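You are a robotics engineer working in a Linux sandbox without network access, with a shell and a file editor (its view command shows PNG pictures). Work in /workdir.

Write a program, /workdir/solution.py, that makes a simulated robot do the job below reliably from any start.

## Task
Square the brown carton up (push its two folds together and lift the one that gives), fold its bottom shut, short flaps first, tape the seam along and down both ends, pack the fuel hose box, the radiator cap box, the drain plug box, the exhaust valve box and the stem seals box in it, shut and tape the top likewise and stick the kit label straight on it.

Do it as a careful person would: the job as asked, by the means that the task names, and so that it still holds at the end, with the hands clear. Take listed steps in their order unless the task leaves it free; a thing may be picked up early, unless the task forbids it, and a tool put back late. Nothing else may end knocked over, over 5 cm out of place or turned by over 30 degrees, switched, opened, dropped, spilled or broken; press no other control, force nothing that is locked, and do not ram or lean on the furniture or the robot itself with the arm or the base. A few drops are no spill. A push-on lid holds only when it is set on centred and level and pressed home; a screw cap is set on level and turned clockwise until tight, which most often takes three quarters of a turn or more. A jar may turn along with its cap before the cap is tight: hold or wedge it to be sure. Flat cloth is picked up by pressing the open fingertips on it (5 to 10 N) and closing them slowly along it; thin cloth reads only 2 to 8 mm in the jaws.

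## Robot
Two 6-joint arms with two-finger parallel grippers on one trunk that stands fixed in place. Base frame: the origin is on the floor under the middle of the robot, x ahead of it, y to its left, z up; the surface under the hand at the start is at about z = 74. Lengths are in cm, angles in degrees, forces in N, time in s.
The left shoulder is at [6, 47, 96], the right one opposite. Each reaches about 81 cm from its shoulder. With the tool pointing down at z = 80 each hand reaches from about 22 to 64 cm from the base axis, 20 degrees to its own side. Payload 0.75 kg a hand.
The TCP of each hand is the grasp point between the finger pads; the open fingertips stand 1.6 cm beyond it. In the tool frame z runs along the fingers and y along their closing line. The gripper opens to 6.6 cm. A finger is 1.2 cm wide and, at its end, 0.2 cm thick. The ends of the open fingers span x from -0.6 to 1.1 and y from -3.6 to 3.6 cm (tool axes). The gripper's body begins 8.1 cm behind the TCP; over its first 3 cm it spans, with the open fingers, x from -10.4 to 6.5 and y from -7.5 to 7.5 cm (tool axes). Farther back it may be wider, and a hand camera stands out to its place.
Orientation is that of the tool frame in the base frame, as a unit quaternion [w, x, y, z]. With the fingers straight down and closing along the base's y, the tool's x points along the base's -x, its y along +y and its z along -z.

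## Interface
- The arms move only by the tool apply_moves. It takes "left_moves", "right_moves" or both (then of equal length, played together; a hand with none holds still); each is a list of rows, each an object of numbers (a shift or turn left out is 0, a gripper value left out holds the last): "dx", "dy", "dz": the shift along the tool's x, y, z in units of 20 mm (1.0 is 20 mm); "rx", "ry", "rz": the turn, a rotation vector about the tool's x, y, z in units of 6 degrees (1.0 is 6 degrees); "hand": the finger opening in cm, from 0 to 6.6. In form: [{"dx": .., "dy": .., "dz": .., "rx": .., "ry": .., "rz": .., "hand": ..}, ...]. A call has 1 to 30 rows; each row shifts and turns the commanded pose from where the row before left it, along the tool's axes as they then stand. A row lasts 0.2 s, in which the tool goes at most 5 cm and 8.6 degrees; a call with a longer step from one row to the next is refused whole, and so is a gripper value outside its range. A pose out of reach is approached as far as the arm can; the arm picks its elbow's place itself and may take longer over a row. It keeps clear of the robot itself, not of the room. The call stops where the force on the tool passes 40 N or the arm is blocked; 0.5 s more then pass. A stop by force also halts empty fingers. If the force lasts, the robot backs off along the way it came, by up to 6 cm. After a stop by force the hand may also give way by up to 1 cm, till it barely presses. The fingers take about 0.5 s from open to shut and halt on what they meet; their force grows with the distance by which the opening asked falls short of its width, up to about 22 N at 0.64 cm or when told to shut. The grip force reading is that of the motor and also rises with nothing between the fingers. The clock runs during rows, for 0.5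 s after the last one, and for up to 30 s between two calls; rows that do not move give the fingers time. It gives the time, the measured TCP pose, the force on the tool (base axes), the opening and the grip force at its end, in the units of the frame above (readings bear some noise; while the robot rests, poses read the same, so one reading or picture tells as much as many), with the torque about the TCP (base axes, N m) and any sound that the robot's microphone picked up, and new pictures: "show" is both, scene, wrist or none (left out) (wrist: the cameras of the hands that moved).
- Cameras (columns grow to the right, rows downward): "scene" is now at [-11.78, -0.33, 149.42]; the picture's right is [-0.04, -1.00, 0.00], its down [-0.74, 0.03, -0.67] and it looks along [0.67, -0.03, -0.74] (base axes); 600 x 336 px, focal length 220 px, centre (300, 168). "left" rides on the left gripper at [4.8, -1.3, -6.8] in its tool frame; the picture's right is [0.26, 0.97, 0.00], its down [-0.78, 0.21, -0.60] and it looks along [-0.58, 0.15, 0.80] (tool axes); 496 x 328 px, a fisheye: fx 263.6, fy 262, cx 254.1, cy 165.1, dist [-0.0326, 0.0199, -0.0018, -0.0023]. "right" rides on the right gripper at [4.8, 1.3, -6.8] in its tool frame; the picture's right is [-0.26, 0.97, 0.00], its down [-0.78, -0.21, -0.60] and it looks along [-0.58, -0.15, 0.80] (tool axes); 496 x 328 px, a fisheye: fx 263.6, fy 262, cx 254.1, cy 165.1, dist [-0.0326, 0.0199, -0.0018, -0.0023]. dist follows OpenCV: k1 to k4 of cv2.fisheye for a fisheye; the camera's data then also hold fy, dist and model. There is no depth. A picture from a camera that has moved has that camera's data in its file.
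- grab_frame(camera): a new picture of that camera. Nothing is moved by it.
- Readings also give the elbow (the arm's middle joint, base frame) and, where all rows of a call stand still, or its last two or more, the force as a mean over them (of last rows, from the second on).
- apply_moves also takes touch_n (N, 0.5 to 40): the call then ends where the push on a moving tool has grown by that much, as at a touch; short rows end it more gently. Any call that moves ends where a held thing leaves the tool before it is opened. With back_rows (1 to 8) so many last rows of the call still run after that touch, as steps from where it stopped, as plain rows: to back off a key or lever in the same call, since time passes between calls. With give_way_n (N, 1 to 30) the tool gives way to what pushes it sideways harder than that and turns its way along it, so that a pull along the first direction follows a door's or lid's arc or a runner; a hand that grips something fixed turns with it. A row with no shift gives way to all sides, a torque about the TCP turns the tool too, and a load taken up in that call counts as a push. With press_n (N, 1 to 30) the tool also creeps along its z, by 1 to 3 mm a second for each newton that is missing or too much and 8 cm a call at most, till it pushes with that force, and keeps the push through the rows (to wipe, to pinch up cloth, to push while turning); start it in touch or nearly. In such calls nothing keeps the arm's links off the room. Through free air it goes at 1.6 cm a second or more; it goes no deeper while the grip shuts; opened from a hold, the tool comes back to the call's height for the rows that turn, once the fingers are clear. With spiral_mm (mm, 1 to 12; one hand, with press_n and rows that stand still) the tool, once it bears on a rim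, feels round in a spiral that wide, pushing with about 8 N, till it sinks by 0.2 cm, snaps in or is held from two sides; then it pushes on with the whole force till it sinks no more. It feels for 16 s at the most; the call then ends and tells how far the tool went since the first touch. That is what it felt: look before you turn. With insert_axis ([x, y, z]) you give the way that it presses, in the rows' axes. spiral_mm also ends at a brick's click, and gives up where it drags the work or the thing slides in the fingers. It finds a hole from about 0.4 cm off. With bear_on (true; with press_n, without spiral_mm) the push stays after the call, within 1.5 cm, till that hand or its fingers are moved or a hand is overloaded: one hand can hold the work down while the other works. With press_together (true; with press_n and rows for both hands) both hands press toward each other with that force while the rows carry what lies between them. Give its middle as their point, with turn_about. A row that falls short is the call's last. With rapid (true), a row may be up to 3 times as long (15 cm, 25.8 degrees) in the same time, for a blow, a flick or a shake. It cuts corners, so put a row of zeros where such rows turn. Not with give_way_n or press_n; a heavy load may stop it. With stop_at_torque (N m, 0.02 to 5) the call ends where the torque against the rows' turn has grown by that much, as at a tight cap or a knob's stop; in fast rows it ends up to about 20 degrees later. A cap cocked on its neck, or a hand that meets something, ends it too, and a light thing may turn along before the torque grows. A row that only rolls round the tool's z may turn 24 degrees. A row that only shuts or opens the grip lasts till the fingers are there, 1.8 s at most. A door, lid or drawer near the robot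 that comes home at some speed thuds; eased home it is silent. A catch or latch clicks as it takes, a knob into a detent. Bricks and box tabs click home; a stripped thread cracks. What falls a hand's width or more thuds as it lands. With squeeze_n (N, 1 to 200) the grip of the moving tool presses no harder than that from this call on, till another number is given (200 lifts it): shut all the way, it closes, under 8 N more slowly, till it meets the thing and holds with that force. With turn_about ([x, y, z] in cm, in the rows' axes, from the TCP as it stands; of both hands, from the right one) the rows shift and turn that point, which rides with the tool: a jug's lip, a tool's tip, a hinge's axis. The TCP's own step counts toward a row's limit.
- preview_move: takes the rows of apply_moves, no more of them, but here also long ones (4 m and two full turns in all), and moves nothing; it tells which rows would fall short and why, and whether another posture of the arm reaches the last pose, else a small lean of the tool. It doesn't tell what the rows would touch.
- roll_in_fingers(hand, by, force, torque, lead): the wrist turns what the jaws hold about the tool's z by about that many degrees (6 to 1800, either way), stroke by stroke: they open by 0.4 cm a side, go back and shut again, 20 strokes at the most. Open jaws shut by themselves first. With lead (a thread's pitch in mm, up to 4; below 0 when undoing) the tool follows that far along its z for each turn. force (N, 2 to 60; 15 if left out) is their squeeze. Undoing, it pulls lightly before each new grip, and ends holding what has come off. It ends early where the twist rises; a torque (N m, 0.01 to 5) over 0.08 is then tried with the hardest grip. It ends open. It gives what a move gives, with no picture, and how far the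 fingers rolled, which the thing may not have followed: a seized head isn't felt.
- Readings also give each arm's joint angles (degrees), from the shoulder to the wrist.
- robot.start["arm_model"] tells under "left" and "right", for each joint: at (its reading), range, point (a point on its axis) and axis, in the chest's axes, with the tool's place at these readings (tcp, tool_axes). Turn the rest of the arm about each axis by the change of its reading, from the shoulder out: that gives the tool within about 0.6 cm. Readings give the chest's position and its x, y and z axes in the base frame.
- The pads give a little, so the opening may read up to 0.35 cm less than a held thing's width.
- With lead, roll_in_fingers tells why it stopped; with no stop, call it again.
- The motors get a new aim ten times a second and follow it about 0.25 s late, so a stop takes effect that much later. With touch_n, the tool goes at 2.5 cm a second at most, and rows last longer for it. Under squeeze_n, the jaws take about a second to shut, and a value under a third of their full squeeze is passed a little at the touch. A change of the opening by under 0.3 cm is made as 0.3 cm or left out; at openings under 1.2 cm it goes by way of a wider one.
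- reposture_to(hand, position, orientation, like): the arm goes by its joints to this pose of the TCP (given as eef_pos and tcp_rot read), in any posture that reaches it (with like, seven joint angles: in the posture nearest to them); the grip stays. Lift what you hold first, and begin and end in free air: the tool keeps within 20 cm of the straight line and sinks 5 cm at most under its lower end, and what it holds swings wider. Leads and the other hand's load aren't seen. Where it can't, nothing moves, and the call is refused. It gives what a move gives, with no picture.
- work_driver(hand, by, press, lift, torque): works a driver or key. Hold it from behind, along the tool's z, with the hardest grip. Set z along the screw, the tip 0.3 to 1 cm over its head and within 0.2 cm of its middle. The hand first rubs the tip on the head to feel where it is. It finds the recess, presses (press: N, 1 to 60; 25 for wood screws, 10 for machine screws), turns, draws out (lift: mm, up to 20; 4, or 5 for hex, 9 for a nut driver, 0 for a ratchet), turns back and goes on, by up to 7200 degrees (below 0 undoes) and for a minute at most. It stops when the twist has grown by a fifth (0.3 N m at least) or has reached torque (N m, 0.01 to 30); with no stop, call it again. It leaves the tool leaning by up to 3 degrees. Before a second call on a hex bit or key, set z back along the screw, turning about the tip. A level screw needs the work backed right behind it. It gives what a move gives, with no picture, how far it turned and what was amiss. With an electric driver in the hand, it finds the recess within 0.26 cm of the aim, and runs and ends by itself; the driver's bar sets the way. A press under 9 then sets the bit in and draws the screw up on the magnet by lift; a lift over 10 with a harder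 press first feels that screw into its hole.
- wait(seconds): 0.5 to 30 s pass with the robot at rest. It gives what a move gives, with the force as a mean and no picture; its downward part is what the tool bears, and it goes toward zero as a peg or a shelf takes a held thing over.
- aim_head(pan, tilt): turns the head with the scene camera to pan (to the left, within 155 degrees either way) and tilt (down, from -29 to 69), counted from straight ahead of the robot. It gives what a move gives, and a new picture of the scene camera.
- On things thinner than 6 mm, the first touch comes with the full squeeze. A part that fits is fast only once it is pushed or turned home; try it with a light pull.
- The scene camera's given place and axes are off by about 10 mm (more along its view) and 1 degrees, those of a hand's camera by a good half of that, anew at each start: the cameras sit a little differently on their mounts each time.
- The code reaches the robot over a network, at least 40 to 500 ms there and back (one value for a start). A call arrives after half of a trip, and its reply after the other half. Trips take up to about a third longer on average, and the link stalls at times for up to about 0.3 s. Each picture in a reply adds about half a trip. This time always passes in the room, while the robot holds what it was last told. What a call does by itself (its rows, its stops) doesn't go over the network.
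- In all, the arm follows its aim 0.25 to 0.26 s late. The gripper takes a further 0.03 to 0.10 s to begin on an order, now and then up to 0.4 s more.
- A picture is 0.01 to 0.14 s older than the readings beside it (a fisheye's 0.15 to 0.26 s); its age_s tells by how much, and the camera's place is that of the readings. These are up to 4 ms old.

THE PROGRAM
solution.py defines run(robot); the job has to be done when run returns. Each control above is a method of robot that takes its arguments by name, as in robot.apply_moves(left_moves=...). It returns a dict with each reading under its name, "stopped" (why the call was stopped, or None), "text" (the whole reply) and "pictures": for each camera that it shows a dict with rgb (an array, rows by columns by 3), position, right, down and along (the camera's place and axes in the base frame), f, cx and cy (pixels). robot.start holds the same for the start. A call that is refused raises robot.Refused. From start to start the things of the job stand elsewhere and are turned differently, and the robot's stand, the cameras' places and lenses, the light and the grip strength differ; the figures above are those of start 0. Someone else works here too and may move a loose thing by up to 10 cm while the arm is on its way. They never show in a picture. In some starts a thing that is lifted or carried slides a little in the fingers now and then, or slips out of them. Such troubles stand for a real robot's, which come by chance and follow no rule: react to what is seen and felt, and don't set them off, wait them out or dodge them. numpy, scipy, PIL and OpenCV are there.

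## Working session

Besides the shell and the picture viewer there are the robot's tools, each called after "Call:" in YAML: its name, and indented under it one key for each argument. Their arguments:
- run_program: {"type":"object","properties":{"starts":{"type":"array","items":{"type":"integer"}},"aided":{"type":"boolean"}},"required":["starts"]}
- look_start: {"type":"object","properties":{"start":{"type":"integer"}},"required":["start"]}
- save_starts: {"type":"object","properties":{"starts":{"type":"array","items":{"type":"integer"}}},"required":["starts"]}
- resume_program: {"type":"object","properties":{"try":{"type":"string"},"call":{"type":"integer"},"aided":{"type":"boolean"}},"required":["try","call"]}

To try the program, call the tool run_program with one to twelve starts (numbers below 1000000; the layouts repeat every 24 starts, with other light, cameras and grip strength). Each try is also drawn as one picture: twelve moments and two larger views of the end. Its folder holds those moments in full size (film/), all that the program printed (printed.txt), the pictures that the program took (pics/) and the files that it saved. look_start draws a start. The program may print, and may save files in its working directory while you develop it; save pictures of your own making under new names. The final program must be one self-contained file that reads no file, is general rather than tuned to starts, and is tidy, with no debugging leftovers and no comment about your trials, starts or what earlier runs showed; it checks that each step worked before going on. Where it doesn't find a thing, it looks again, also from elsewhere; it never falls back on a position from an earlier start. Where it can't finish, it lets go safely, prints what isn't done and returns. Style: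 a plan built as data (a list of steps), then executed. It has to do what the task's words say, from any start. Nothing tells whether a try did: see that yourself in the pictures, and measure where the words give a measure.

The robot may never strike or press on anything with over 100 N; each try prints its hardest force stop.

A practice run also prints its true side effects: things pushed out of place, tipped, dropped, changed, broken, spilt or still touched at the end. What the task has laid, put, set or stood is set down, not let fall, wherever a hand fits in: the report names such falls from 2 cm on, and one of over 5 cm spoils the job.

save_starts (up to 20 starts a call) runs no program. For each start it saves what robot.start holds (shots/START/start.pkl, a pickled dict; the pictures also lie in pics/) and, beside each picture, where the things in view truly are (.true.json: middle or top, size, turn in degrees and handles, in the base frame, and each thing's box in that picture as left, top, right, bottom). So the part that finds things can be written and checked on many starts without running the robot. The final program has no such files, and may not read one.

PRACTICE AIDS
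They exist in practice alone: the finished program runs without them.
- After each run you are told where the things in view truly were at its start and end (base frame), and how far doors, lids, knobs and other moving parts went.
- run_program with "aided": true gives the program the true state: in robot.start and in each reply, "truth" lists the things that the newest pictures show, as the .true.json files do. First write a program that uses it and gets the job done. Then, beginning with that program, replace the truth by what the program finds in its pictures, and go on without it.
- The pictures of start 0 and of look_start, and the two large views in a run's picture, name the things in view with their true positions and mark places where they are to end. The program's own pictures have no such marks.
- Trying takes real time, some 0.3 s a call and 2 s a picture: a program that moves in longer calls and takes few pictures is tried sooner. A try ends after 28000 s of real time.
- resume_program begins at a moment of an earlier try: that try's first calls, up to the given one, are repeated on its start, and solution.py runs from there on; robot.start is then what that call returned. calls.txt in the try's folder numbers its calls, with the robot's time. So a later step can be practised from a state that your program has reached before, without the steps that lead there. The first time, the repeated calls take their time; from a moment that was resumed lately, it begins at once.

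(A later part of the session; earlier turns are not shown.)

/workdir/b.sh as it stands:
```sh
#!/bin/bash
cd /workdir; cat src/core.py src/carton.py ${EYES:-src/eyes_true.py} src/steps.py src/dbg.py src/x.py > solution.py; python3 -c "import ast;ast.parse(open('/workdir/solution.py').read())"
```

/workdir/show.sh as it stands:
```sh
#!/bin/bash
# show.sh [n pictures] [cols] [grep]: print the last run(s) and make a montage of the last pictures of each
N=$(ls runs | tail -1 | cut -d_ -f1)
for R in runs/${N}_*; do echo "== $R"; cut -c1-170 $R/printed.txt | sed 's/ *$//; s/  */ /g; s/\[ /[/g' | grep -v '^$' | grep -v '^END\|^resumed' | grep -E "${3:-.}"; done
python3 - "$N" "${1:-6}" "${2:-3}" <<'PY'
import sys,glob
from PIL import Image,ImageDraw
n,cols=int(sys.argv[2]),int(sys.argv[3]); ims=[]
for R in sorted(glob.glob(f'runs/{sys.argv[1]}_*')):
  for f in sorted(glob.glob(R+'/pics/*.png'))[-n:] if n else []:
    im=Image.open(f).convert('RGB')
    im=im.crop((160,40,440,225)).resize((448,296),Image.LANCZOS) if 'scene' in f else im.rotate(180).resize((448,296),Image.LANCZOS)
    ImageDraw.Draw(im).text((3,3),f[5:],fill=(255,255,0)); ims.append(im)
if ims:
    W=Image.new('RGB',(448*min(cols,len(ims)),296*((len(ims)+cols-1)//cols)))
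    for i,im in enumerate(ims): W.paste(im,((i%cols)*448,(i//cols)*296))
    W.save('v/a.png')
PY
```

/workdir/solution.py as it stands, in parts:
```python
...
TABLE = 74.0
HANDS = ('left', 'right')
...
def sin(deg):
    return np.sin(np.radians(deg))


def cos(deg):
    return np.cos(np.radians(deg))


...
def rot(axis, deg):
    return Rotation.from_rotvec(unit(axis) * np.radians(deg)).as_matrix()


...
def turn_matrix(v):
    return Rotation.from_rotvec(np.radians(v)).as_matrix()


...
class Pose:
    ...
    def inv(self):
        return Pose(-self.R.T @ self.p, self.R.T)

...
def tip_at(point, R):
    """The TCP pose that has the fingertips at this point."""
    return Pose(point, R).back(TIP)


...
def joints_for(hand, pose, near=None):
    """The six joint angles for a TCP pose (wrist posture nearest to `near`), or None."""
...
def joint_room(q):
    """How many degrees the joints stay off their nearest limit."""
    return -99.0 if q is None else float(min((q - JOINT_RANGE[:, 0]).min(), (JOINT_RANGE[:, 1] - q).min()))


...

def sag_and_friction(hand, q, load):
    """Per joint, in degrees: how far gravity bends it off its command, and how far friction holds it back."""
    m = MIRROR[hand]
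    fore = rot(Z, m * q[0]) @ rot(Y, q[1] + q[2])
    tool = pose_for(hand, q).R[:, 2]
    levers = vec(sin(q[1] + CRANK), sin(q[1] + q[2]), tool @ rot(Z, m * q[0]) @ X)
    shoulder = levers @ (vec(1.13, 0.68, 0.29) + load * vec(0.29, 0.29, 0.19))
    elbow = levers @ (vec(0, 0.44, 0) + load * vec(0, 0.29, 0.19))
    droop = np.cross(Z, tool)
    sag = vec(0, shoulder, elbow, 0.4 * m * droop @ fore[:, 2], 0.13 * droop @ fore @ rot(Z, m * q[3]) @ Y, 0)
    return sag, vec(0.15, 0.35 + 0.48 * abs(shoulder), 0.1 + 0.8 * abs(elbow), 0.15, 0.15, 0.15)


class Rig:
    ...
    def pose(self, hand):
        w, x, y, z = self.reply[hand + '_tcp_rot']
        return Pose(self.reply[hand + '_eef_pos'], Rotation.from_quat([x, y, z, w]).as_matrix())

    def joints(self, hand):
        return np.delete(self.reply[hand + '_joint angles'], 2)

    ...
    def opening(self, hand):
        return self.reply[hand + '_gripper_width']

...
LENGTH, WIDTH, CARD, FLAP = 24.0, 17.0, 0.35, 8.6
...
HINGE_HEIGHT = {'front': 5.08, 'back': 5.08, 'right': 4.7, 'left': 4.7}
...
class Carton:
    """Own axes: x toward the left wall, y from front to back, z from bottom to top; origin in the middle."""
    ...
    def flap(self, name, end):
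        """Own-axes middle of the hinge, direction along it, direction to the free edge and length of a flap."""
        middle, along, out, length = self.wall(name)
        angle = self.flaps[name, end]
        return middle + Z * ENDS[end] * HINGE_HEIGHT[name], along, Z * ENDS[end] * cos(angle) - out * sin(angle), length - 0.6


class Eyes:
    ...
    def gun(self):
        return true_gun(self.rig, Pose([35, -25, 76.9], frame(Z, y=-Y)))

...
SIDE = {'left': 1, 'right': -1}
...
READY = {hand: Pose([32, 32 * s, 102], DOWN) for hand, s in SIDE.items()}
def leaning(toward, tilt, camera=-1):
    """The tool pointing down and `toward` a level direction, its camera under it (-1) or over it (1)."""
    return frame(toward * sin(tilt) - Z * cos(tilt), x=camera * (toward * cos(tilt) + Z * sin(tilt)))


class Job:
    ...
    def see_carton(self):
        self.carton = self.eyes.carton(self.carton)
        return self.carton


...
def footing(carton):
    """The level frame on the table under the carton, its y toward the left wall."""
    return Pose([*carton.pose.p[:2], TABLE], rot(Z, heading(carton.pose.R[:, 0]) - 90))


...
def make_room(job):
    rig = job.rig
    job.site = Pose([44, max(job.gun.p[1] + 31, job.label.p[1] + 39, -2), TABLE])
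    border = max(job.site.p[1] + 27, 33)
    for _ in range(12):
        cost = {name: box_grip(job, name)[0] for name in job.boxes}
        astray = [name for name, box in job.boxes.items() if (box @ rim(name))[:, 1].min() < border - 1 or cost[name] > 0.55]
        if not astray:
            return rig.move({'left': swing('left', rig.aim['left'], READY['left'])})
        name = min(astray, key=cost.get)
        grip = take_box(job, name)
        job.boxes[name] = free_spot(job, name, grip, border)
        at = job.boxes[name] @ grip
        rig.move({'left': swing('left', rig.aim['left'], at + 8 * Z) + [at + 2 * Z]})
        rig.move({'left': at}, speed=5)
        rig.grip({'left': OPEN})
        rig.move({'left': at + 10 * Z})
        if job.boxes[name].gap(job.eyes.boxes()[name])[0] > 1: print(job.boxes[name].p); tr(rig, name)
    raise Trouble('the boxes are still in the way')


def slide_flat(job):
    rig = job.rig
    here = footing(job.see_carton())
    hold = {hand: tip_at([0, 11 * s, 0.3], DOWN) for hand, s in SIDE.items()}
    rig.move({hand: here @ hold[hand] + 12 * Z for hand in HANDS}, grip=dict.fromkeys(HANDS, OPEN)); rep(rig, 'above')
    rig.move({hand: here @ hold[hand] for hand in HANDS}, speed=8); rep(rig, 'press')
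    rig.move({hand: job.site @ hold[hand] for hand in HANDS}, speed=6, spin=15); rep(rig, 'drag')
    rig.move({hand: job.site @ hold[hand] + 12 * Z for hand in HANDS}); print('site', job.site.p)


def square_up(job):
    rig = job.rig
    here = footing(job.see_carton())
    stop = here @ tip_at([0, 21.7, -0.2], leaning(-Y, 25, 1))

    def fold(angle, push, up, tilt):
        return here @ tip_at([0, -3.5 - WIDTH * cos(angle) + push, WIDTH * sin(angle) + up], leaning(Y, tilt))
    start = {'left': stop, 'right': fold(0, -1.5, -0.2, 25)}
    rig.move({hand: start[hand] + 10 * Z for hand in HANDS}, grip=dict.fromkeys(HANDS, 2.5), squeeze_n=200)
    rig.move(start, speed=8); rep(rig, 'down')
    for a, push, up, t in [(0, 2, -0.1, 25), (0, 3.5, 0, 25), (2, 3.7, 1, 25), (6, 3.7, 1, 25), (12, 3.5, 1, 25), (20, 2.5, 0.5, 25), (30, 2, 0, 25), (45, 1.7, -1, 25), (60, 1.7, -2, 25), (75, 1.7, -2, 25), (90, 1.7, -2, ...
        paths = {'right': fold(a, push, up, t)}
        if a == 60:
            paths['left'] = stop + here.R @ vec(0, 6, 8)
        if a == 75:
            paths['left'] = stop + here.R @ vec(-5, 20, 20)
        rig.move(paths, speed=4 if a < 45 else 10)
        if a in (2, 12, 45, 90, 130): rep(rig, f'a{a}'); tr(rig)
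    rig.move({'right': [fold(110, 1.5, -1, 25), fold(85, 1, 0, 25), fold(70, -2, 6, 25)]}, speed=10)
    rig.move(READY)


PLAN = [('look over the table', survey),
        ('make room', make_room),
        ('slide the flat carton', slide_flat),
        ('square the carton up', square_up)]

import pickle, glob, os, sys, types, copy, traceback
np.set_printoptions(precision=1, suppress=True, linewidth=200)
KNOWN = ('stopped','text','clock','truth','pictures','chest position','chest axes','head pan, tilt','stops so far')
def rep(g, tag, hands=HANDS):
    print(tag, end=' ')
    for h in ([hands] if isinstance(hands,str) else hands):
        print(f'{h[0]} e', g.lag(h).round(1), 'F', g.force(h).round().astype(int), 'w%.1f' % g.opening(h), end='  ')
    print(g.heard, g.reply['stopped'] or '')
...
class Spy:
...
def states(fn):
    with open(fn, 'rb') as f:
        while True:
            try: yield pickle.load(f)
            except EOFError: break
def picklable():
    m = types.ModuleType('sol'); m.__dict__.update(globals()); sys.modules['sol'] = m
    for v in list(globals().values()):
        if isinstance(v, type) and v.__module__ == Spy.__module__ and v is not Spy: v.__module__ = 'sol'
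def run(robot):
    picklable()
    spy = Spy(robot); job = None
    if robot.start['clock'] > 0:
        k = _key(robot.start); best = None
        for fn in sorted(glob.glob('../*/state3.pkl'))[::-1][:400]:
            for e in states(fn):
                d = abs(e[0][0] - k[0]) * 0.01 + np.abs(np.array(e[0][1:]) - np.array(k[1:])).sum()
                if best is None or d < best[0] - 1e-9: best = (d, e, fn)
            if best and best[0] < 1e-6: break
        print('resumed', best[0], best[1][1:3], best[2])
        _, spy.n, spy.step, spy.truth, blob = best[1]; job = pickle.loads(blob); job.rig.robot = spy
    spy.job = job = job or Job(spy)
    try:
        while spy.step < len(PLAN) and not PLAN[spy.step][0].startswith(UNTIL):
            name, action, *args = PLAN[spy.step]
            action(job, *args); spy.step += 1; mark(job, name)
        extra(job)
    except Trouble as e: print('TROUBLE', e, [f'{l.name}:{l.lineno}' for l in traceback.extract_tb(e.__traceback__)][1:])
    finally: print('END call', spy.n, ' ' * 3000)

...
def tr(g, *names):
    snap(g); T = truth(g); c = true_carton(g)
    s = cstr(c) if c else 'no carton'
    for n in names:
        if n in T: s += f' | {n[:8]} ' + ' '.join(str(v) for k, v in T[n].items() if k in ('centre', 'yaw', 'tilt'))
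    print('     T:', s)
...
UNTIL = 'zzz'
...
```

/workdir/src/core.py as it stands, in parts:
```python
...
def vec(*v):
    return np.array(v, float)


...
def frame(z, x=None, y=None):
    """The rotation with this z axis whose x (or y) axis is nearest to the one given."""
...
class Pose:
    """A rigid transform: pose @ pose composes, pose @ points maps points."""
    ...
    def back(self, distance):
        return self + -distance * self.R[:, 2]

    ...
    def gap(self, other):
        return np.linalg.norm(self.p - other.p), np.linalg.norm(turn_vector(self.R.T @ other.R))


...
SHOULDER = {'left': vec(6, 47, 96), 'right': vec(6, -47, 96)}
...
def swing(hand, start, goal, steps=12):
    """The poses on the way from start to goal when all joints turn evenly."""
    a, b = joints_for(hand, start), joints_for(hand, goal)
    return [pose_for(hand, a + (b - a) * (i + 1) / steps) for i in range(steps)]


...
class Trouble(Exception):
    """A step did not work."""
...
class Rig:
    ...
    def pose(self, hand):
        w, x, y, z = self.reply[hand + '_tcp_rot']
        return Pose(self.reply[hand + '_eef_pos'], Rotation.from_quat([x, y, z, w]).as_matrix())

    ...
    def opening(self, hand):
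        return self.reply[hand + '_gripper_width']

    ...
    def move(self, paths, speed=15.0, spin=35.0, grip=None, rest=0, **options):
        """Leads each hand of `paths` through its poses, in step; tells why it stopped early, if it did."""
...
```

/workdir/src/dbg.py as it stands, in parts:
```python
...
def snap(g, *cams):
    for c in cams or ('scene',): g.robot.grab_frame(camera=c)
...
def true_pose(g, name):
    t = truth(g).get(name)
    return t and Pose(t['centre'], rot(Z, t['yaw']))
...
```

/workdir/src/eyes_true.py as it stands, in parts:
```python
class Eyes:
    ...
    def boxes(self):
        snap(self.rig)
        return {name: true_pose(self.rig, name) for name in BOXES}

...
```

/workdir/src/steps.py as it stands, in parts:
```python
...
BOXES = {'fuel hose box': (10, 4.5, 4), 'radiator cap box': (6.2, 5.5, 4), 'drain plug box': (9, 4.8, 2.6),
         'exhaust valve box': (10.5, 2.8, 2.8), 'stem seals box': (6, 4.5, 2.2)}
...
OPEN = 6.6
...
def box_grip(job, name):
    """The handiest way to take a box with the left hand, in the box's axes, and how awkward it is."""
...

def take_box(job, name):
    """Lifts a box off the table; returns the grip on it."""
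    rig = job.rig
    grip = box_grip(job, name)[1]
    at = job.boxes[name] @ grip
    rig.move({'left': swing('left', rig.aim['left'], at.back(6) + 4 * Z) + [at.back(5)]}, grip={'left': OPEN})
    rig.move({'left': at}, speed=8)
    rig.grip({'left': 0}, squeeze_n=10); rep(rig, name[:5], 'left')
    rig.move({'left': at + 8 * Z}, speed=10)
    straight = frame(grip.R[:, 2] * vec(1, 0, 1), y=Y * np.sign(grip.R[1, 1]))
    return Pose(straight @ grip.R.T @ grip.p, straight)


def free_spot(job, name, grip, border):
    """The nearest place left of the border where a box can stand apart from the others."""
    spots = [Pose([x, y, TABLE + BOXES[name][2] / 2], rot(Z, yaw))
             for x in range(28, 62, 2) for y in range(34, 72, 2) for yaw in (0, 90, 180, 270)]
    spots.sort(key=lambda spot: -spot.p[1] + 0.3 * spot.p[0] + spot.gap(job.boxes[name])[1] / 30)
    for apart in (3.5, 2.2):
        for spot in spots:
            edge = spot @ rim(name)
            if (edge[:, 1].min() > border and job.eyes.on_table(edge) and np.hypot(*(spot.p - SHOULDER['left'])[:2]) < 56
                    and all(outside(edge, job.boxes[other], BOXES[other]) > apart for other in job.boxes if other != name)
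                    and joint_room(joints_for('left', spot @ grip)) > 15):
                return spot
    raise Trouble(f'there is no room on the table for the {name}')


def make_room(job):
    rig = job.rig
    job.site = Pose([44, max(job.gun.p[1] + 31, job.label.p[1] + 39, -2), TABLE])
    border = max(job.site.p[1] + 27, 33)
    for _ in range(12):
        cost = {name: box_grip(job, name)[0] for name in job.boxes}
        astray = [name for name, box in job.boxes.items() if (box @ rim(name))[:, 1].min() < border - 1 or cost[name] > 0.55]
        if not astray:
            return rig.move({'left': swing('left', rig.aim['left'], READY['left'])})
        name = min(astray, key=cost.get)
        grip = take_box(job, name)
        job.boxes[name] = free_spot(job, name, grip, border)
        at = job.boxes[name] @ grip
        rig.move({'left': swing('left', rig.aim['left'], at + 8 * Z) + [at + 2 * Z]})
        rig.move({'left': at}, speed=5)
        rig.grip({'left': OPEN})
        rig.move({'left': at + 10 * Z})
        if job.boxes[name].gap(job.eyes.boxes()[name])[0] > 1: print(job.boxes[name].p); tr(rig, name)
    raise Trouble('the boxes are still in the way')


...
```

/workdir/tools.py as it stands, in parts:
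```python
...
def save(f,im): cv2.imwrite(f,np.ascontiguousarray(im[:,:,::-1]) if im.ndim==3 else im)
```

Call:
run_program:
  starts: [6]
  aided: true

```text
start 6: the program ran to its end; ended at 235 s after 124 calls; force stops 0; side effects: none; picture: runs/047_start6/film.png
truly, at the start (base frame, cm): brown carton middle [43.5, -1.5, 74.2], turned -90.0 degrees; fuel hose box middle [44.0, 20.5, 76.0], turned -93.0 degrees; brown carton inside top [39.0, -1.5, 82.8], turned -90.0 degrees; radiator cap box middle [34.8, 38.8, 76.0], turned -96.0 degrees; drain plug box middle [62.0, 18.9, 75.3], turned -63.0 degrees; exhaust valve box middle [52.5, 25.9, 75.4], turned 75.0 degrees; stem seals box middle [42.1, 39.4, 75.1], turned 74.0 degrees; kit label middle [58.5, -50.5, 81.5], turned -90.0 degrees; brown carton back bottom flap middle [34.1, -18.5, 75.2], turned to 0.0 degrees (shut 90.0, open 0.0); brown carton front bottom flap middle [34.1, -1.5, 74.2], turned to 0.0 degrees (shut 90.0, open 0.0); brown carton back wall middle [43.5, -18.5, 75.2], turned to 178.0 degrees (shut 90.0, open 0.0); brown carton left bottom flap middle [34.5, 2.0, 74.9], turned to 0.0 degrees (shut 90.0, open 0.0); brown carton left wall middle [43.5, 2.0, 74.9], turned to 2.0 degrees (shut 90.0, open 0.0); brown carton back top flap middle [52.9, -18.5, 75.2], turned to 0.0 degrees (shut 90.0, open 0.0); brown carton front top flap middle [52.9, -1.5, 74.2], turned to 0.0 degrees (shut 90.0, open 0.0); brown carton left top flap middle [52.5, 2.0, 74.9], turned to 0.0 degrees (shut 90.0, open 0.0)
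truly, at the end (base frame, cm): brown carton middle [43.5, -1.5, 74.2], turned -90.0 degrees; fuel hose box middle [33.9, 52.3, 76.0], turned -90.0 degrees; brown carton inside top [39.0, -1.5, 82.8], turned -90.0 degrees; radiator cap box middle [49.9, 54.2, 76.0], turned -90.0 degrees; drain plug box middle [60.0, 52.6, 75.3], turned -89.0 degrees; exhaust valve box middle [48.2, 31.8, 75.4], turned 75.0 degrees; stem seals box middle [42.1, 39.4, 75.1], turned 74.0 degrees; kit label middle [58.5, -50.5, 81.5], turned -90.0 degrees; red tape gun middle [35.0, -49.7, 76.9], turned 90.0 degrees; brown carton right wall middle [43.5, -22.0, 74.5], turned to 2.0 degrees (shut 90.0, open 0.0); brown carton right bottom flap middle [34.5, -22.0, 74.5], turned to -0.0 degrees (shut 90.0, open 0.0); label feeder middle [61.1, -50.5, 77.7], turned -90.0 degrees; brown carton back wall middle [43.5, -18.5, 75.2], turned to 178.0 degrees (shut 90.0, open 0.0); brown carton back bottom flap middle [34.1, -18.5, 75.2], turned to 0.0 degrees (shut 90.0, open 0.0); brown carton back top flap middle [52.9, -18.5, 75.2], turned to 0.0 degrees (shut 90.0, open 0.0)
truly, parts that move: brown carton back bottom flap turns from 90 (shut) to 0 (open) degrees: 0 at the start, 0 to 0 on the way, 0 at the end; brown carton front bottom flap turns from 90 (shut) to 0 (open) degrees: 0 at the start, 0 to 0 on the way, 0 at the end; brown carton back wall turns from 90 (shut) to 0 (open) degrees: 178 at the start, 178 to 178 on the way, 178 at the end; brown carton left bottom flap turns from 90 (shut) to 0 (open) degrees: 0 at the start, 0 to 0 on the way, 0 at the end; brown carton left wall turns from 90 (shut) to 0 (open) degrees: 2 at the start, 2 to 2 on the way, 2 at the end; brown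 carton back top flap turns from 90 (shut) to 0 (open) degrees: 0 at the start, 0 to 0 on the way, 0 at the end; brown carton front top flap turns from 90 (shut) to 0 (open) degrees: 0 at the start, 0 to 0 on the way, 0 at the end; brown carton left top flap turns from 90 (shut) to 0 (open) degrees: 0 at the start, 0 to 0 on the way, 0 at the end
```

```bash
cd /workdir && ./show.sh
```

```text
== runs/047_start6
 T: p [43.5 -10. 74.7] yaw 90 tilt 90 sq 2 B[] T[]
look l e [0.1 0.2 -0. ] F [3 3 2] w6.6 r e [-0. -0.2 0.1] F [-4 -1 -2] w6.6
[40. -35.6 76.9] -89.99999999997137 [58.5 -50.5 81.5]
@7 t10 look over the table
fuel l e [-0. -0.1 -0.1] F [1 0 3] w4.5
exhau l e [-0.2 0. -0.2] F [-4 1 1] w0.0
[42. 52. 75.4]
 T: p [43.5 -10. 74.7] yaw 90 tilt 90 sq 2 B[] T[] | exhaust [48.2, 31.8, 75.4] 75.0 0
radia l e [0. -0.1 -0.1] F [-2 0 3] w5.5
drain l e [0.2 -0.2 0.2] F [-8 3 2] w4.8
exhau l e [-0. 0. -0.1] F [0 0 2] w0.0
[42. 52. 75.4]
 T: p [43.5 -10. 74.7] yaw 90 tilt 90 sq 2 B[] T[] | exhaust [48.2, 31.8, 75.4] 75.0 0
exhau l e [-0. 0.1 -0.1] F [0 0 2] w0.1
[42. 52. 75.4]
 T: p [43.5 -10. 74.7] yaw 90 tilt 90 sq 2 B[] T[] | exhaust [48.2, 31.8, 75.4] 75.0 0
exhau l e [-0.1 0.1 -0. ] F [2 0 1] w0.0
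[42. 52. 75.4]
 T: p [43.5 -10. 74.7] yaw 90 tilt 90 sq 2 B[] T[] | exhaust [48.2, 31.8, 75.4] 75.0 0
exhau l e [-0. 0.2 -0. ] F [0 0 2] w0.0
[42. 52. 75.4]
 T: p [43.5 -10. 74.7] yaw 90 tilt 90 sq 2 B[] T[] | exhaust [48.2, 31.8, 75.4] 75.0 0
exhau l e [-0.1 0.2 0.1] F [0 -1 2] w0.0
[42. 52. 75.4]
 T: p [43.5 -10. 74.7] yaw 90 tilt 90 sq 2 B[] T[] | exhaust [48.2, 31.8, 75.4] 75.0 0
exhau l e [-0.1 0.2 0.1] F [0 0 3] w0.0
[42. 52. 75.4]
 T: p [43.5 -10. 74.7] yaw 90 tilt 90 sq 2 B[] T[] | exhaust [48.2, 31.8, 75.4] 75.0 0
exhau l e [-0.1 0.2 0.1] F [3 -1 1] w0.1
[42. 52. 75.4]
 T: p [43.5 -10. 74.7] yaw 90 tilt 90 sq 2 B[] T[] | exhaust [48.2, 31.8, 75.4] 75.0 0
exhau l e [-0.1 0.3 0.2] F [0 -1 1] w0.0
[42. 52. 75.4]
 T: p [43.5 -10. 74.7] yaw 90 tilt 90 sq 2 B[] T[] | exhaust [48.2, 31.8, 75.4] 75.0 0
TROUBLE the boxes are still in the way ['make_room:433']
```

```bash
cd /workdir && cat > ed.py <<'E'
import re,sys
def put(fn, text, before=None):
    """Replaces the top-level defs in `text` by name, or inserts them before `before`."""
    s=open(fn).read()
    for block in re.split(r'\n(?=def |class )', '\n'+text.strip('\n'))[1:]:
        name=re.match(r'(def|class) \w+[(:]',block).group(0); block=block.rstrip('\n')+'\n'
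        m=re.search(r'^'+re.escape(name)+r'.*\n(?:(?:[ ].*)?\n)*',s,re.M)
        if m: s=s[:m.start()]+block+('\n\n' if m.end()<len(s) else '')+s[m.end():]
        elif before: i=s.index('\n'+before)+1; s=s[:i]+block+'\n\n'+s[i:]
        else: s=s.rstrip('\n')+'\n\n\n'+block
    open(fn,'w').write(s)
def sub(fn,*pairs):
    s=open(fn).read()
    for a,b in zip(pairs[::2],pairs[1::2]):
        assert s.count(a)>=1,('missing',a); s=s.replace(a,b)
    open(fn,'w').write(s)
S='/workdir/src/steps.py'; C='/workdir/src/core.py'
E
python3 - <<'E'
from ed import *
put(S,'''
def take_box(job, name):
    """Lifts a box off the table; returns the grip on it."""
    rig = job.rig
    for _ in range(4):
        grip = box_grip(job, name)[1]
        at = job.boxes[name] @ grip
        rig.move({'left': swing('left', rig.aim['left'], at.back(6) + 4 * Z) + [at.back(5)]}, grip={'left': OPEN})
        snap(rig, 'left'); job.boxes[name] = true_pose(rig, name)
        if at.gap(job.boxes[name] @ grip)[0] < 2:
            at = job.boxes[name] @ grip
            rig.move({'left': [at.back(5), at]}, speed=8)
            rig.grip({'left': 0}, squeeze_n=10)
            rig.move({'left': at + 8 * Z}, speed=10)
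            if abs(rig.opening('left') - BOXES[name][1]) < 0.5:
                straight = frame(grip.R[:, 2] * vec(1, 0, 1), y=Y * np.sign(grip.R[1, 1]))
                return Pose(straight @ grip.R.T @ grip.p, straight)
        rig.move({'left': at + 10 * Z}, grip={'left': OPEN})
        job.boxes = job.eyes.boxes()
    raise Trouble(f'the {name} could not be picked up')
''')
E
./b.sh
```

```text
(no output)
```

Call:
run_program:
  starts: [6]
  aided: true

```text
start 6: the program ran to its end; ended at 224 s after 127 calls; force stops 0; side effects: none; picture: runs/048_start6/film.png
truly, at the start (base frame, cm): brown carton middle [43.5, -1.5, 74.2], turned -90.0 degrees; fuel hose box middle [44.0, 20.5, 76.0], turned -93.0 degrees; brown carton inside top [39.0, -1.5, 82.8], turned -90.0 degrees; radiator cap box middle [34.8, 38.8, 76.0], turned -96.0 degrees; drain plug box middle [62.0, 18.9, 75.3], turned -63.0 degrees; exhaust valve box middle [52.5, 25.9, 75.4], turned 75.0 degrees; stem seals box middle [42.1, 39.4, 75.1], turned 74.0 degrees; kit label middle [58.5, -50.5, 81.5], turned -90.0 degrees; brown carton back bottom flap middle [34.1, -18.5, 75.2], turned to 0.0 degrees (shut 90.0, open 0.0); brown carton front bottom flap middle [34.1, -1.5, 74.2], turned to 0.0 degrees (shut 90.0, open 0.0); brown carton back wall middle [43.5, -18.5, 75.2], turned to 178.0 degrees (shut 90.0, open 0.0); brown carton left bottom flap middle [34.5, 2.0, 74.9], turned to 0.0 degrees (shut 90.0, open 0.0); brown carton left wall middle [43.5, 2.0, 74.9], turned to 2.0 degrees (shut 90.0, open 0.0); brown carton back top flap middle [52.9, -18.5, 75.2], turned to 0.0 degrees (shut 90.0, open 0.0); brown carton front top flap middle [52.9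, -1.5, 74.2], turned to 0.0 degrees (shut 90.0, open 0.0); brown carton left top flap middle [52.5, 2.0, 74.9], turned to 0.0 degrees (shut 90.0, open 0.0)
truly, at the end (base frame, cm): fuel hose box middle [33.9, 52.3, 76.0], turned -90.0 degrees; brown carton inside top [39.0, -1.5, 82.8], turned -90.0 degrees; radiator cap box middle [50.0, 54.2, 76.0], turned -89.0 degrees; drain plug box middle [60.1, 52.7, 75.3], turned -88.0 degrees; exhaust valve box middle [41.6, 52.0, 75.4], turned 89.0 degrees; stem seals box middle [42.1, 39.4, 75.1], turned 74.0 degrees; kit label middle [58.5, -50.5, 81.5], turned -90.0 degrees; red tape gun middle [35.0, -49.7, 76.9], turned 90.0 degrees; brown carton right wall middle [43.5, -22.0, 74.5], turned to 2.0 degrees (shut 90.0, open 0.0); brown carton right bottom flap middle [34.5, -22.0, 74.5], turned to -0.0 degrees (shut 90.0, open 0.0); label feeder middle [61.1, -50.5, 77.7], turned -90.0 degrees; brown carton back wall middle [43.5, -18.5, 75.2], turned to 178.0 degrees (shut 90.0, open 0.0); brown carton back bottom flap middle [34.1, -18.5, 75.2], turned to 0.0 degrees (shut 90.0, open 0.0); brown carton back top flap middle [52.9, -18.5, 75.2], turned to 0.0 degrees (shut 90.0, open 0.0)
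truly, parts that move: brown carton back bottom flap turns from 90 (shut) to 0 (open) degrees: 0 at the start, 0 to 0 on the way, 0 at the end; brown carton front bottom flap turns from 90 (shut) to 0 (open) degrees: 0 at the start, 0 to 0 on the way, 0 at the end; brown carton back wall turns from 90 (shut) to 0 (open) degrees: 178 at the start, 178 to 178 on the way, 178 at the end; brown carton left bottom flap turns from 90 (shut) to 0 (open) degrees: 0 at the start, 0 to 0 on the way, 0 at the end; brown carton left wall turns from 90 (shut) to 0 (open) degrees: 2 at the start, 2 to 2 on the way, 2 at the end; brown carton back top flap turns from 90 (shut) to 0 (open) degrees: 0 at the start, 0 to 0 on the way, 0 at the end; brown carton front top flap turns from 90 (shut) to 0 (open) degrees: 0 at the start, 0 to 0 on the way, 0 at the end; brown carton left top flap turns from 90 (shut) to 0 (open) degrees: 0 at the start, 0 to 0 on the way, 0 at the end
```

```bash
cd /workdir && ./show.sh
```

```text
== runs/048_start6
 T: p [43.5 -10. 74.7] yaw 90 tilt 90 sq 2 B[] T[]
look l e [0.2 0.1 -0. ] F [3 2 2] w6.6 r e [0.1 -0.1 0.1] F [-4 -1 -1] w6.6
[40. -35.6 76.9] -89.99999999997137 [58.5 -50.5 81.5]
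@7 t10 look over the table
TROUBLE the boxes are still in the way ['make_room:441']
```

```bash
cd /workdir && python3 - <<'E'
from ed import *
sub(S,"< border - 1 or cost[name] > 0.55]","< border - 1 or stretch(box) > 58]",
"np.hypot(*(spot.p - SHOULDER['left'])[:2]) < 56","stretch(spot) < 56",
"for apart in (3.5, 2.2)","for apart in (4.5, 3.5, 2.5)")
put(S,'''
def stretch(pose):
    return np.hypot(*(pose.p - SHOULDER['left'])[:2])
''','def free_spot')
E
./b.sh
```

```text
(no output)
```

Call:
run_program:
  starts: [6]
  aided: true

```text
start 6: the program ran to its end; ended at 75 s after 39 calls; force stops 0; side effects: none; picture: runs/049_start6/film.png
truly, at the start (base frame, cm): brown carton middle [43.5, -1.5, 74.2], turned -90.0 degrees; fuel hose box middle [44.0, 20.5, 76.0], turned -93.0 degrees; brown carton inside top [39.0, -1.5, 82.8], turned -90.0 degrees; radiator cap box middle [34.8, 38.8, 76.0], turned -96.0 degrees; drain plug box middle [62.0, 18.9, 75.3], turned -63.0 degrees; exhaust valve box middle [52.5, 25.9, 75.4], turned 75.0 degrees; stem seals box middle [42.1, 39.4, 75.1], turned 74.0 degrees; kit label middle [58.5, -50.5, 81.5], turned -90.0 degrees; brown carton back bottom flap middle [34.1, -18.5, 75.2], turned to 0.0 degrees (shut 90.0, open 0.0); brown carton front bottom flap middle [34.1, -1.5, 74.2], turned to 0.0 degrees (shut 90.0, open 0.0); brown carton back wall middle [43.5, -18.5, 75.2], turned to 178.0 degrees (shut 90.0, open 0.0); brown carton left bottom flap middle [34.5, 2.0, 74.9], turned to 0.0 degrees (shut 90.0, open 0.0); brown carton left wall middle [43.5, 2.0, 74.9], turned to 2.0 degrees (shut 90.0, open 0.0); brown carton back top flap middle [52.9, -18.5, 75.2], turned to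 0.0 degrees (shut 90.0, open 0.0); brown carton front top flap middle [52.9, -1.5, 74.2], turned to 0.0 degrees (shut 90.0, open 0.0); brown carton left top flap middle [52.5, 2.0, 74.9], turned to 0.0 degrees (shut 90.0, open 0.0)
truly, at the end (base frame, cm): brown carton middle [43.5, -1.5, 74.2], turned -90.0 degrees; fuel hose box middle [33.9, 52.2, 76.0], turned -90.0 degrees; brown carton inside top [39.0, -1.5, 82.8], turned -90.0 degrees; radiator cap box middle [34.8, 38.8, 76.0], turned -96.0 degrees; drain plug box middle [60.0, 48.6, 75.3], turned -89.0 degrees; exhaust valve box middle [47.8, 56.1, 75.4], turned -178.0 degrees; stem seals box middle [42.1, 39.4, 75.1], turned 74.0 degrees; kit label middle [58.5, -50.5, 81.5], turned -90.0 degrees; red tape gun middle [35.0, -49.7, 76.9], turned 90.0 degrees; brown carton right wall middle [43.5, -22.0, 74.5], turned to 2.0 degrees (shut 90.0, open 0.0); brown carton right bottom flap middle [34.5, -22.0, 74.5], turned to -0.0 degrees (shut 90.0, open 0.0); label feeder middle [61.1, -50.5, 77.7], turned -90.0 degrees; brown carton back wall middle [43.5, -18.5, 75.2], turned to 178.0 degrees (shut 90.0, open 0.0); brown carton back bottom flap middle [34.1, -18.5, 75.2], turned to 0.0 degrees (shut 90.0, open 0.0); brown carton back top flap middle [52.9, -18.5, 75.2], turned to 0.0 degrees (shut 90.0, open 0.0); brown carton left bottom flap middle [34.5, 2.0, 74.9], turned to 0.0 degrees (shut 90.0, open 0.0)
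truly, parts that move: brown carton back bottom flap turns from 90 (shut) to 0 (open) degrees: 0 at the start, 0 to 0 on the way, 0 at the end; brown carton front bottom flap turns from 90 (shut) to 0 (open) degrees: 0 at the start, 0 to 0 on the way, 0 at the end; brown carton back wall turns from 90 (shut) to 0 (open) degrees: 178 at the start, 178 to 178 on the way, 178 at the end; brown carton left bottom flap turns from 90 (shut) to 0 (open) degrees: 0 at the start, 0 to 0 on the way, 0 at the end; brown carton left wall turns from 90 (shut) to 0 (open) degrees: 2 at the start, 2 to 2 on the way, 2 at the end; brown carton back top flap turns from 90 (shut) to 0 (open) degrees: 0 at the start, 0 to 0 on the way, 0 at the end; brown carton front top flap turns from 90 (shut) to 0 (open) degrees: 0 at the start, 0 to 0 on the way, 0 at the end; brown carton left top flap turns from 90 (shut) to 0 (open) degrees: 0 at the start, 0 to 0 on the way, 0 at the end
```

```bash
cd /workdir && ./show.sh
```

```text
== runs/049_start6
 T: p [43.5 -10. 74.7] yaw 90 tilt 90 sq 2 B[] T[]
look l e [0.2 0.1 -0. ] F [3 3 2] w6.6 r e [-0. -0.2 0.2] F [-4 -1 -2] w6.6
[40. -35.6 76.9] -89.99999999997137 [58.5 -50.5 81.5]
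@7 t10 look over the table
@38 t75 make room
 T: p [43.5 -10. 74.7] yaw 90 tilt 90 sq 2 B[] T[]
TROUBLE the left hand cannot reach [44. 1. 88.] [50.8 65. 16.2 0. 98.8 50.8] ['slide_flat:452', 'move:236', '_command:226']
```

```bash
cd /workdir && cat > dry.py <<'E'
#!/usr/bin/env python3
# dry.py RUN CALL: kinematic dry run of solution.py from a mark; the eyes return what is expected
import sys,glob,pickle,io,contextlib,traceback
ns={'__name__':'sol'}; exec(compile(open('/workdir/solution.py').read(),'solution.py','exec'),ns); globals().update({k:v for k,v in ns.items() if k[0]!='_'})
picklable()
e=[e for e in states(glob.glob(f'/workdir/runs/{sys.argv[1]}*')[0]+'/state3.pkl') if e[1]==int(sys.argv[2])][-1]
job=pickle.loads(e[4])
class Fake:
    Refused=ValueError
    def __init__(s): s.P=dict(job.rig.sent); s.q={h:joints_for(h,s.P[h]) for h in HANDS}; s.w={h:2.0 for h in HANDS}; s.room=(99,); s.far=(0,); s.start=s.r()
    def r(s):
        d={'clock':0,'stopped':None,'text':'clock','truth':list(e[3].values())}
        for h,P in s.P.items():
            P=job.rig.aim[h]; q=joints_for(h,s.P[h],s.q[h]); s.q[h]=s.q[h] if q is None else q; x,y,z,w=Rotation.from_matrix(P.R).as_quat()
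            d.update({h+'_eef_pos':P.p,h+'_tcp_rot':[w,x,y,z],h+'_joint angles':np.insert(s.q[h],2,0),h+'_force':[0,0,0],h+'_torque':[0,0,0],h+'_gripper_width':s.w[h]})
        return d
    def apply_moves(s,**k):
        at=[f'{l.name}:{l.lineno}' for l in traceback.extract_stack() if l.filename=='solution.py' and l.name not in('call','move')][-1]
        for h in HANDS:
            for r in k.get(h+'_moves',[]):
                s.P[h]=s.P[h]@Pose(2*vec(r['dx'],r['dy'],r['dz']),turn_matrix(6*vec(r['rx'],r['ry'],r['rz']))); s.r(); s.room=min(s.room,(round(joint_room(s.q[h])),h,at,s.q[h].round().tolist()))
        return s.r()
    def reposture_to(s,hand,position,orientation,**k):
        w,x,y,z=orientation; s.P[hand]=Pose(position,Rotation.from_quat([x,y,z,w]).as_matrix()); s.q[hand]=None; return s.r()
    def __getattr__(s,n): return lambda **k: s.r()
f=Fake(); spy=Spy(f); job.rig.robot=spy; ns['mark']=lambda *a:0; ns['tr']=lambda *a:0; ns['require']=lambda *a:0
Eyes.carton=lambda s,guess,*a,**k: guess
step=e[2]; todo=[]
while step<len(PLAN) and not PLAN[step][0].startswith(UNTIL): todo.append(PLAN[step]); step+=1
for name,action,*args in todo+[('extra',extra)]:
    f.room=(99,)
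    try:
        with contextlib.redirect_stdout(io.StringIO()): action(job,*args)
        if f.room[0]<12: print(name,*f.room)
    except Trouble as x:
        print('DRY FAIL',name,x,[f'{l.name}:{l.lineno} {l.line[:70]}' for l in traceback.extract_tb(x.__traceback__) if l.filename=='solution.py' and l.name not in('move','_command')]); sys.exit(1)
print('dry ok')
E
python3 - <<'E'
from ed import *
put(C,'''
def require(fact, complaint):
    if not fact:
        raise Trouble(complaint)
''','def sag_and')
put(S,'''
def slide_flat(job):
    rig = job.rig
    here = footing(job.see_carton())
    hold = {hand: tip_at([0, 14 * s, 0.3], leaning(-s * Y, 18)) for hand, s in SIDE.items()}
    rig.move({hand: here @ hold[hand] + 12 * Z for hand in HANDS}, grip=dict.fromkeys(HANDS, OPEN))
    rig.move({hand: here @ hold[hand] for hand in HANDS}, speed=8); rep(rig, 'press')
    rig.move({hand: job.site @ hold[hand] for hand in HANDS}, speed=6, spin=15); rep(rig, 'drag')
    rig.move({hand: job.site @ hold[hand] + 12 * Z for hand in HANDS}); print('site', job.site.p)
    job.carton.pose = job.site @ here.inv() @ job.carton.pose


def square_up(job):
    rig = job.rig
    here = footing(job.see_carton())

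    def hands(angle, push, up, tilt, at=here):
        stop = np.interp(angle, (20, 60), (0, 1))
        return {'left': at @ tip_at([0, 21.7, -0.2 + 1.5 * stop], leaning(-Y, 25 + 22 * stop, 1)),
                'right': at @ tip_at([0, -3.5 - WIDTH * cos(angle) + push, WIDTH * sin(angle) + up], leaning(Y, tilt))}
    start = hands(0, -1.5, -0.2, 25)
    rig.move({hand: start[hand] + 10 * Z for hand in HANDS}, grip=dict.fromkeys(HANDS, 3.5), squeeze_n=200)
    rig.move(start, speed=8); rep(rig, 'down')
    for stage in [(0, 2, -0.1, 25), (0, 3.5, 0, 25), (2, 3.7, 1, 25), (6, 3.7, 1, 30), (12, 3.5, 1, 35), (20, 2.5, 0.5, 35), (30, 2, 0, 35), (45, 1.7, -1, 35), (60, 1.7, -2, 35)]:
        rig.move(hands(*stage), speed=4)
        if stage[0] in (2, 12, 60): rep(rig, f'{stage}'); tr(rig)
    there = Pose([44, -3.5, TABLE])
    for stage in [(65, 1.7, -2, 35), (80, 1.7, -2, 40), (95, 1.7, -2, 45), (65, 0, -2, 35)]:
        rig.move(hands(*stage, there), speed=8)
        if stage[0] in (95,): rep(rig, f'{stage}'); tr(rig)
    rig.move({hand: [rig.aim[hand] + vec(0, 4 * s, 8), READY[hand]] for hand, s in SIDE.items()})
    job.carton = Carton(Pose([44, 1.5, 82], frame(X, x=Y)), 65)


def flap_grips(carton, lean, spread, square=None):
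    """The hands' poses that hold the two short bottom flaps by their faces."""
    held = Carton(carton.pose, square or carton.square, {(hand, 'bottom'): -spread for hand in HANDS})
    grips = {}
    for hand, s in SIDE.items():
        hinge = carton.flap(hand, 'bottom')[0]
        _, along, out, _ = held.flap(hand, 'bottom')
        grips[hand] = carton.pose @ Pose(hinge + 7 * out + 1.5 * s * along, frame(-out * cos(lean) - s * along * sin(lean), x=-s * along))
    return grips


def through(stages):
    return {hand: [stage[hand] for stage in stages] for hand in stages[0]}


def stand_up(job):
    rig = job.rig
    carton = job.see_carton()
    grips = flap_grips(carton, 25, 0, 85)
    rig.move({hand: swing(hand, rig.aim[hand], grips[hand].back(6) + 6 * Z) for hand in HANDS}, grip=dict.fromkeys(HANDS, OPEN))
    rig.move({hand: [grips[hand].back(5), grips[hand]] for hand in HANDS}, speed=8); rep(rig, 'at'); tr(rig)
    rig.grip(dict.fromkeys(HANDS, 0), squeeze_n=200); rep(rig, 'grip'); tr(rig)

    def raised(angle, lift=0.7, square=90):
        height = (FLAP + HINGE_HEIGHT['front']) * sin(angle) + (WIDTH / 2 + CARD) * cos(angle) + lift
        return Carton(Pose([44 - 5 * angle / 90, 0, TABLE + height], rot(Y, angle) @ frame(X, x=Y)), square)
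    for a in range(0, 91, 15):
        rig.move(flap_grips(raised(a), 25, a / 4), speed=8, spin=20)
        if a % 45 == 0: rep(rig, f'{a}'); tr(rig)
    rig.move(flap_grips(raised(90, 0, 135), 25, 22), speed=8, spin=20); rep(rig, 'over'); tr(rig)
    rig.move(flap_grips(raised(90, 0), 25, 22), speed=8, spin=20); tr(rig)
    rig.grip(dict.fromkeys(HANDS, OPEN))
    rig.move({hand: rig.aim[hand].back(5) for hand in HANDS})
    job.carton = raised(90, 0)
''','PLAN')
sub(S,"square_up)]","square_up),\n        ('stand it on its head', stand_up)]","job.gun.p[1] + 31","job.gun.p[1] + 30")
E
chmod +x dry.py; ./b.sh; ./dry.py 049 38
```

```text
DRY FAIL stand it on its head the right hand cannot reach [ 42. -13.  99.] [ 35.1  52.5  25.4  25.5 125.5   7. ] ['stand_up:515 rig.move(flap_grips(raised(90, 0, 135), 25, 22), speed=8, spin=20); re']
```

```bash
cd /workdir && python3 - <<'E'
from ed import *
sub(S,"""    rig.move(flap_grips(raised(90, 0, 135), 25, 22), speed=8, spin=20); rep(rig, 'over'); tr(rig)
""","", "stand_up)]","stand_up),\n        ('true it up', true_up)]","7 * out + 1.5 * s * along","7 * out + lean / 16 * s * along")
put(S,'''
def true_up(job):
    rig = job.rig
    for over in (125, 135):
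        carton = job.see_carton()
        grips = flap_grips(carton, 0, 15)
        rig.move({hand: [grips[hand].back(5), grips[hand]] for hand in HANDS}, grip=dict.fromkeys(HANDS, OPEN))
        rig.grip(dict.fromkeys(HANDS, 0))
        rig.move(flap_grips(Carton(carton.pose, over), 0, 15), spin=20); rep(rig, 'over'); tr(rig)
        rig.move(flap_grips(Carton(carton.pose), 0, 15), spin=20)
        rig.grip(dict.fromkeys(HANDS, OPEN))
        rig.move({hand: rig.aim[hand].back(5) for hand in HANDS})
''','PLAN')
E
./b.sh; ./dry.py 049 38
```

```text
dry ok
```

Call:
resume_program:
  try: "049_start6"
  call: 38
  aided: true

```text
start 6: the program ran to its end; ended at 138 s after 47 calls; force stops 0; side effects: none; picture: runs/050_start6/film.png
truly, at the start (base frame, cm): brown carton middle [43.5, -1.5, 74.2], turned -90.0 degrees; fuel hose box middle [44.0, 20.5, 76.0], turned -93.0 degrees; brown carton inside top [39.0, -1.5, 82.8], turned -90.0 degrees; radiator cap box middle [34.8, 38.8, 76.0], turned -96.0 degrees; drain plug box middle [62.0, 18.9, 75.3], turned -63.0 degrees; exhaust valve box middle [52.5, 25.9, 75.4], turned 75.0 degrees; stem seals box middle [42.1, 39.4, 75.1], turned 74.0 degrees; kit label middle [58.5, -50.5, 81.5], turned -90.0 degrees; brown carton back bottom flap middle [34.1, -18.5, 75.2], turned to 0.0 degrees (shut 90.0, open 0.0); brown carton front bottom flap middle [34.1, -1.5, 74.2], turned to 0.0 degrees (shut 90.0, open 0.0); brown carton back wall middle [43.5, -18.5, 75.2], turned to 178.0 degrees (shut 90.0, open 0.0); brown carton left bottom flap middle [34.5, 2.0, 74.9], turned to 0.0 degrees (shut 90.0, open 0.0); brown carton left wall middle [43.5, 2.0, 74.9], turned to 2.0 degrees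 (shut 90.0, open 0.0); brown carton back top flap middle [52.9, -18.5, 75.2], turned to 0.0 degrees (shut 90.0, open 0.0); brown carton front top flap middle [52.9, -1.5, 74.2], turned to 0.0 degrees (shut 90.0, open 0.0); brown carton left top flap middle [52.5, 2.0, 74.9], turned to 0.0 degrees (shut 90.0, open 0.0)
truly, at the end (base frame, cm): brown carton middle [44.6, 6.4, 74.2], turned -85.0 degrees; fuel hose box middle [33.9, 52.2, 76.0], turned -90.0 degrees; brown carton inside top [40.1, 6.0, 82.8], turned -85.0 degrees; radiator cap box middle [34.8, 38.8, 76.0], turned -96.0 degrees; drain plug box middle [60.0, 48.6, 75.3], turned -89.0 degrees; exhaust valve box middle [47.8, 56.1, 75.4], turned -178.0 degrees; stem seals box middle [41.7, 39.3, 75.1], turned 72.0 degrees; kit label middle [58.5, -50.5, 81.5], turned -90.0 degrees; brown carton back bottom flap middle [36.6, -8.9, 83.4], turned to 0.0 degrees (shut 90.0, open 0.0); brown carton back wall middle [45.9, -8.0, 83.4], turned to 148.6 degrees (shut 90.0, open 0.0); brown carton right bottom flap middle [37.4, -13.7, 78.6], turned to -0.0 degrees (shut 90.0, open 0.0); brown carton left bottom flap middle [35.2, 10.4, 79.0], turned to 0.0 degrees (shut 90.0, open 0.0); brown carton left wall middle [44.1, 11.2, 79.0], turned to 31.4 degrees (shut 90.0, open 0.0); brown carton back top flap middle [55.3, -7.2, 83.4], turned to 0.0 degrees (shut 90.0, open 0.0); brown carton left top flap middle [53.1, 12.1, 79.0], turned to 0.0 degrees (shut 90.0, open 0.0); brown carton right top flap middle [55.3, -12.0, 78.6], turned to -0.0 degrees (shut 90.0, open 0.0)
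truly, parts that move: brown carton back bottom flap turns from 90 (shut) to 0 (open) degrees: 0 at the start, 0 to 0 on the way, 0 at the end; brown carton front bottom flap turns from 90 (shut) to 0 (open) degrees: 0 at the start, 0 to 0.5 on the way, 0.5 at the end; brown carton back wall turns from 90 (shut) to 0 (open) degrees: 178 at the start, 78.8 to 178 on the way, 148.6 at the end; brown carton left bottom flap turns from 90 (shut) to 0 (open) degrees: 0 at the start, 0 to 0 on the way, 0 at the end; brown carton left wall turns from 90 (shut) to 0 (open) degrees: 2 at the start, 2 to 101.2 on the way, 31.4 at the end; brown carton back top flap turns from 90 (shut) to 0 (open) degrees: 0 at the start, 0 to 0 on the way, 0 at the end; brown carton front top flap turns from 90 (shut) to 0 (open) degrees: 0 at the start, 0 to 0.1 on the way, 0.1 at the end; brown carton left top flap turns from 90 (shut) to 0 (open) degrees: 0 at the start, 0 to 0 on the way, 0 at the end
```

```bash
cd /workdir && ./show.sh 18 6 && python3 -c "
from PIL import Image
i=Image.open('v/a.png'); i.resize((i.width*6//10,i.height*6//10),Image.LANCZOS).save('v/a.png')"
```

```text
== runs/050_start6
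 T: p [43.5 -10. 74.7] yaw 90 tilt 90 sq 2 B[] T[]
press l e [0.2 -0.1 1. ] F [-4 7 13] w6.5 r e [0.3 0.1 1. ] F [-7 -7 18] w6.5
drag l e [0.2 -0.5 1.1] F [5 -6 4] w6.6 r e [0.8 -0.1 1. ] F [-4 -6 9] w6.6
site [44. -2. 74.]
@43 t85 slide the flat carton
 T: p [44.4 -2.2 74.7] yaw 88 tilt 90 sq 2 B[] T[]
down l e [0. 0.1 0.4] F [-6 4 8] w3.5 r e [-0.1 -0. 0.2] F [-5 -5 8] w3.4
(2, 3.7, 1, 25) l e [0.2 0.4 0.4] F [-8 11 17] w3.4 r e [1. -2.9 -1. ] F [0 -25 -4] w3.5
 T: p [44.7 -1.2 74.9] yaw 89 tilt 90 sq 3 B[] T[]
(12, 3.5, 1, 35) l e [0.4 0.7 0.3] F [-5 11 14] w3.5 r e [1. -2.1 -0.4] F [5 -20 1] w3.5
 T: p [44.9 -0.6 76.8] yaw 89 tilt 90 sq 16 B[] T[]
(60, 1.7, -2, 35) l e [0.7 0.7 0.5] F [0 7 16] w3.5 r e [1.1 -0.8 1.1] F [-3 -12 12] w3.5
 T: p [44.9 3.4 82.6] yaw 88 tilt 90 sq 63 B[] T[]
(95, 1.7, -2, 45) l e [0.4 0.2 0.5] F [1 1 -1] w3.5 r e [0.2 -0.1 0.4] F [-4 -4 1] w3.5
 T: p [45.5 7.5 84.7] yaw 90 tilt 99 sq 100 B[] T[]
@64 t115 square the carton up
 T: p [45.3 -0.8 78.8] yaw 95 tilt 90 sq 32 B[] T[]
 !! short at call 67 ["left hand out of reach, approached as far as the arm can: row 4 (row 4: the arm would meet the robot's body; short by 1.3 cm and 0.0 degrees)"]
at l e [-4.9 -0.7 5.5] F [-3 6 9] w6.6 r e [-4.8 -0.6 3.4] F [-2 -3 2] w6.6
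 T: p [45.2 -0.8 78.8] yaw 95 tilt 90 sq 31 B[] T[]
grip l e [-4.9 -0.8 5.5] F [-2 6 9] w0.0 r e [-4.7 -0.5 3.4] F [0 -3 1] w0.0
 T: p [45.3 -0.8 78.8] yaw 95 tilt 90 sq 31 B[] T[]
0 l e [-4.8 -0.8 5. ] F [0 -4 -2] w0.0 r e [-4.7 -0.4 3.5] F [1 0 -4] w0.0
 T: p [45.3 -0.8 78.8] yaw 95 tilt 90 sq 31 B[] T[]
45 l e [-4.8 -0.7 5.2] F [-3 5 -2] w0.0 r e [-4.8 -0.4 3.5] F [-3 -4 -1] w0.0
 T: p [45.3 -0.8 78.8] yaw 95 tilt 90 sq 31 B[] T[]
90 l e [-4.8 -0.6 5.2] F [-5 4 -1] w0.0 r e [-4.8 -0.5 3.7] F [-5 -4 -2] w0.0
 T: p [45.3 -0.8 78.8] yaw 95 tilt 90 sq 31 B[] T[]
 T: p [45.3 -0.8 78.8] yaw 95 tilt 90 sq 31 B[] T[]
@84 t137 stand it on its head
 T: p [45.3 -0.8 78.8] yaw 95 tilt 90 sq 31 B[] T[]
TROUBLE the right hand cannot reach [36. -16. 88.] [47.1 9.7 140.3 185.2 28.1 -121.9] ['true_up:526', 'move:241', '_command:231']
```

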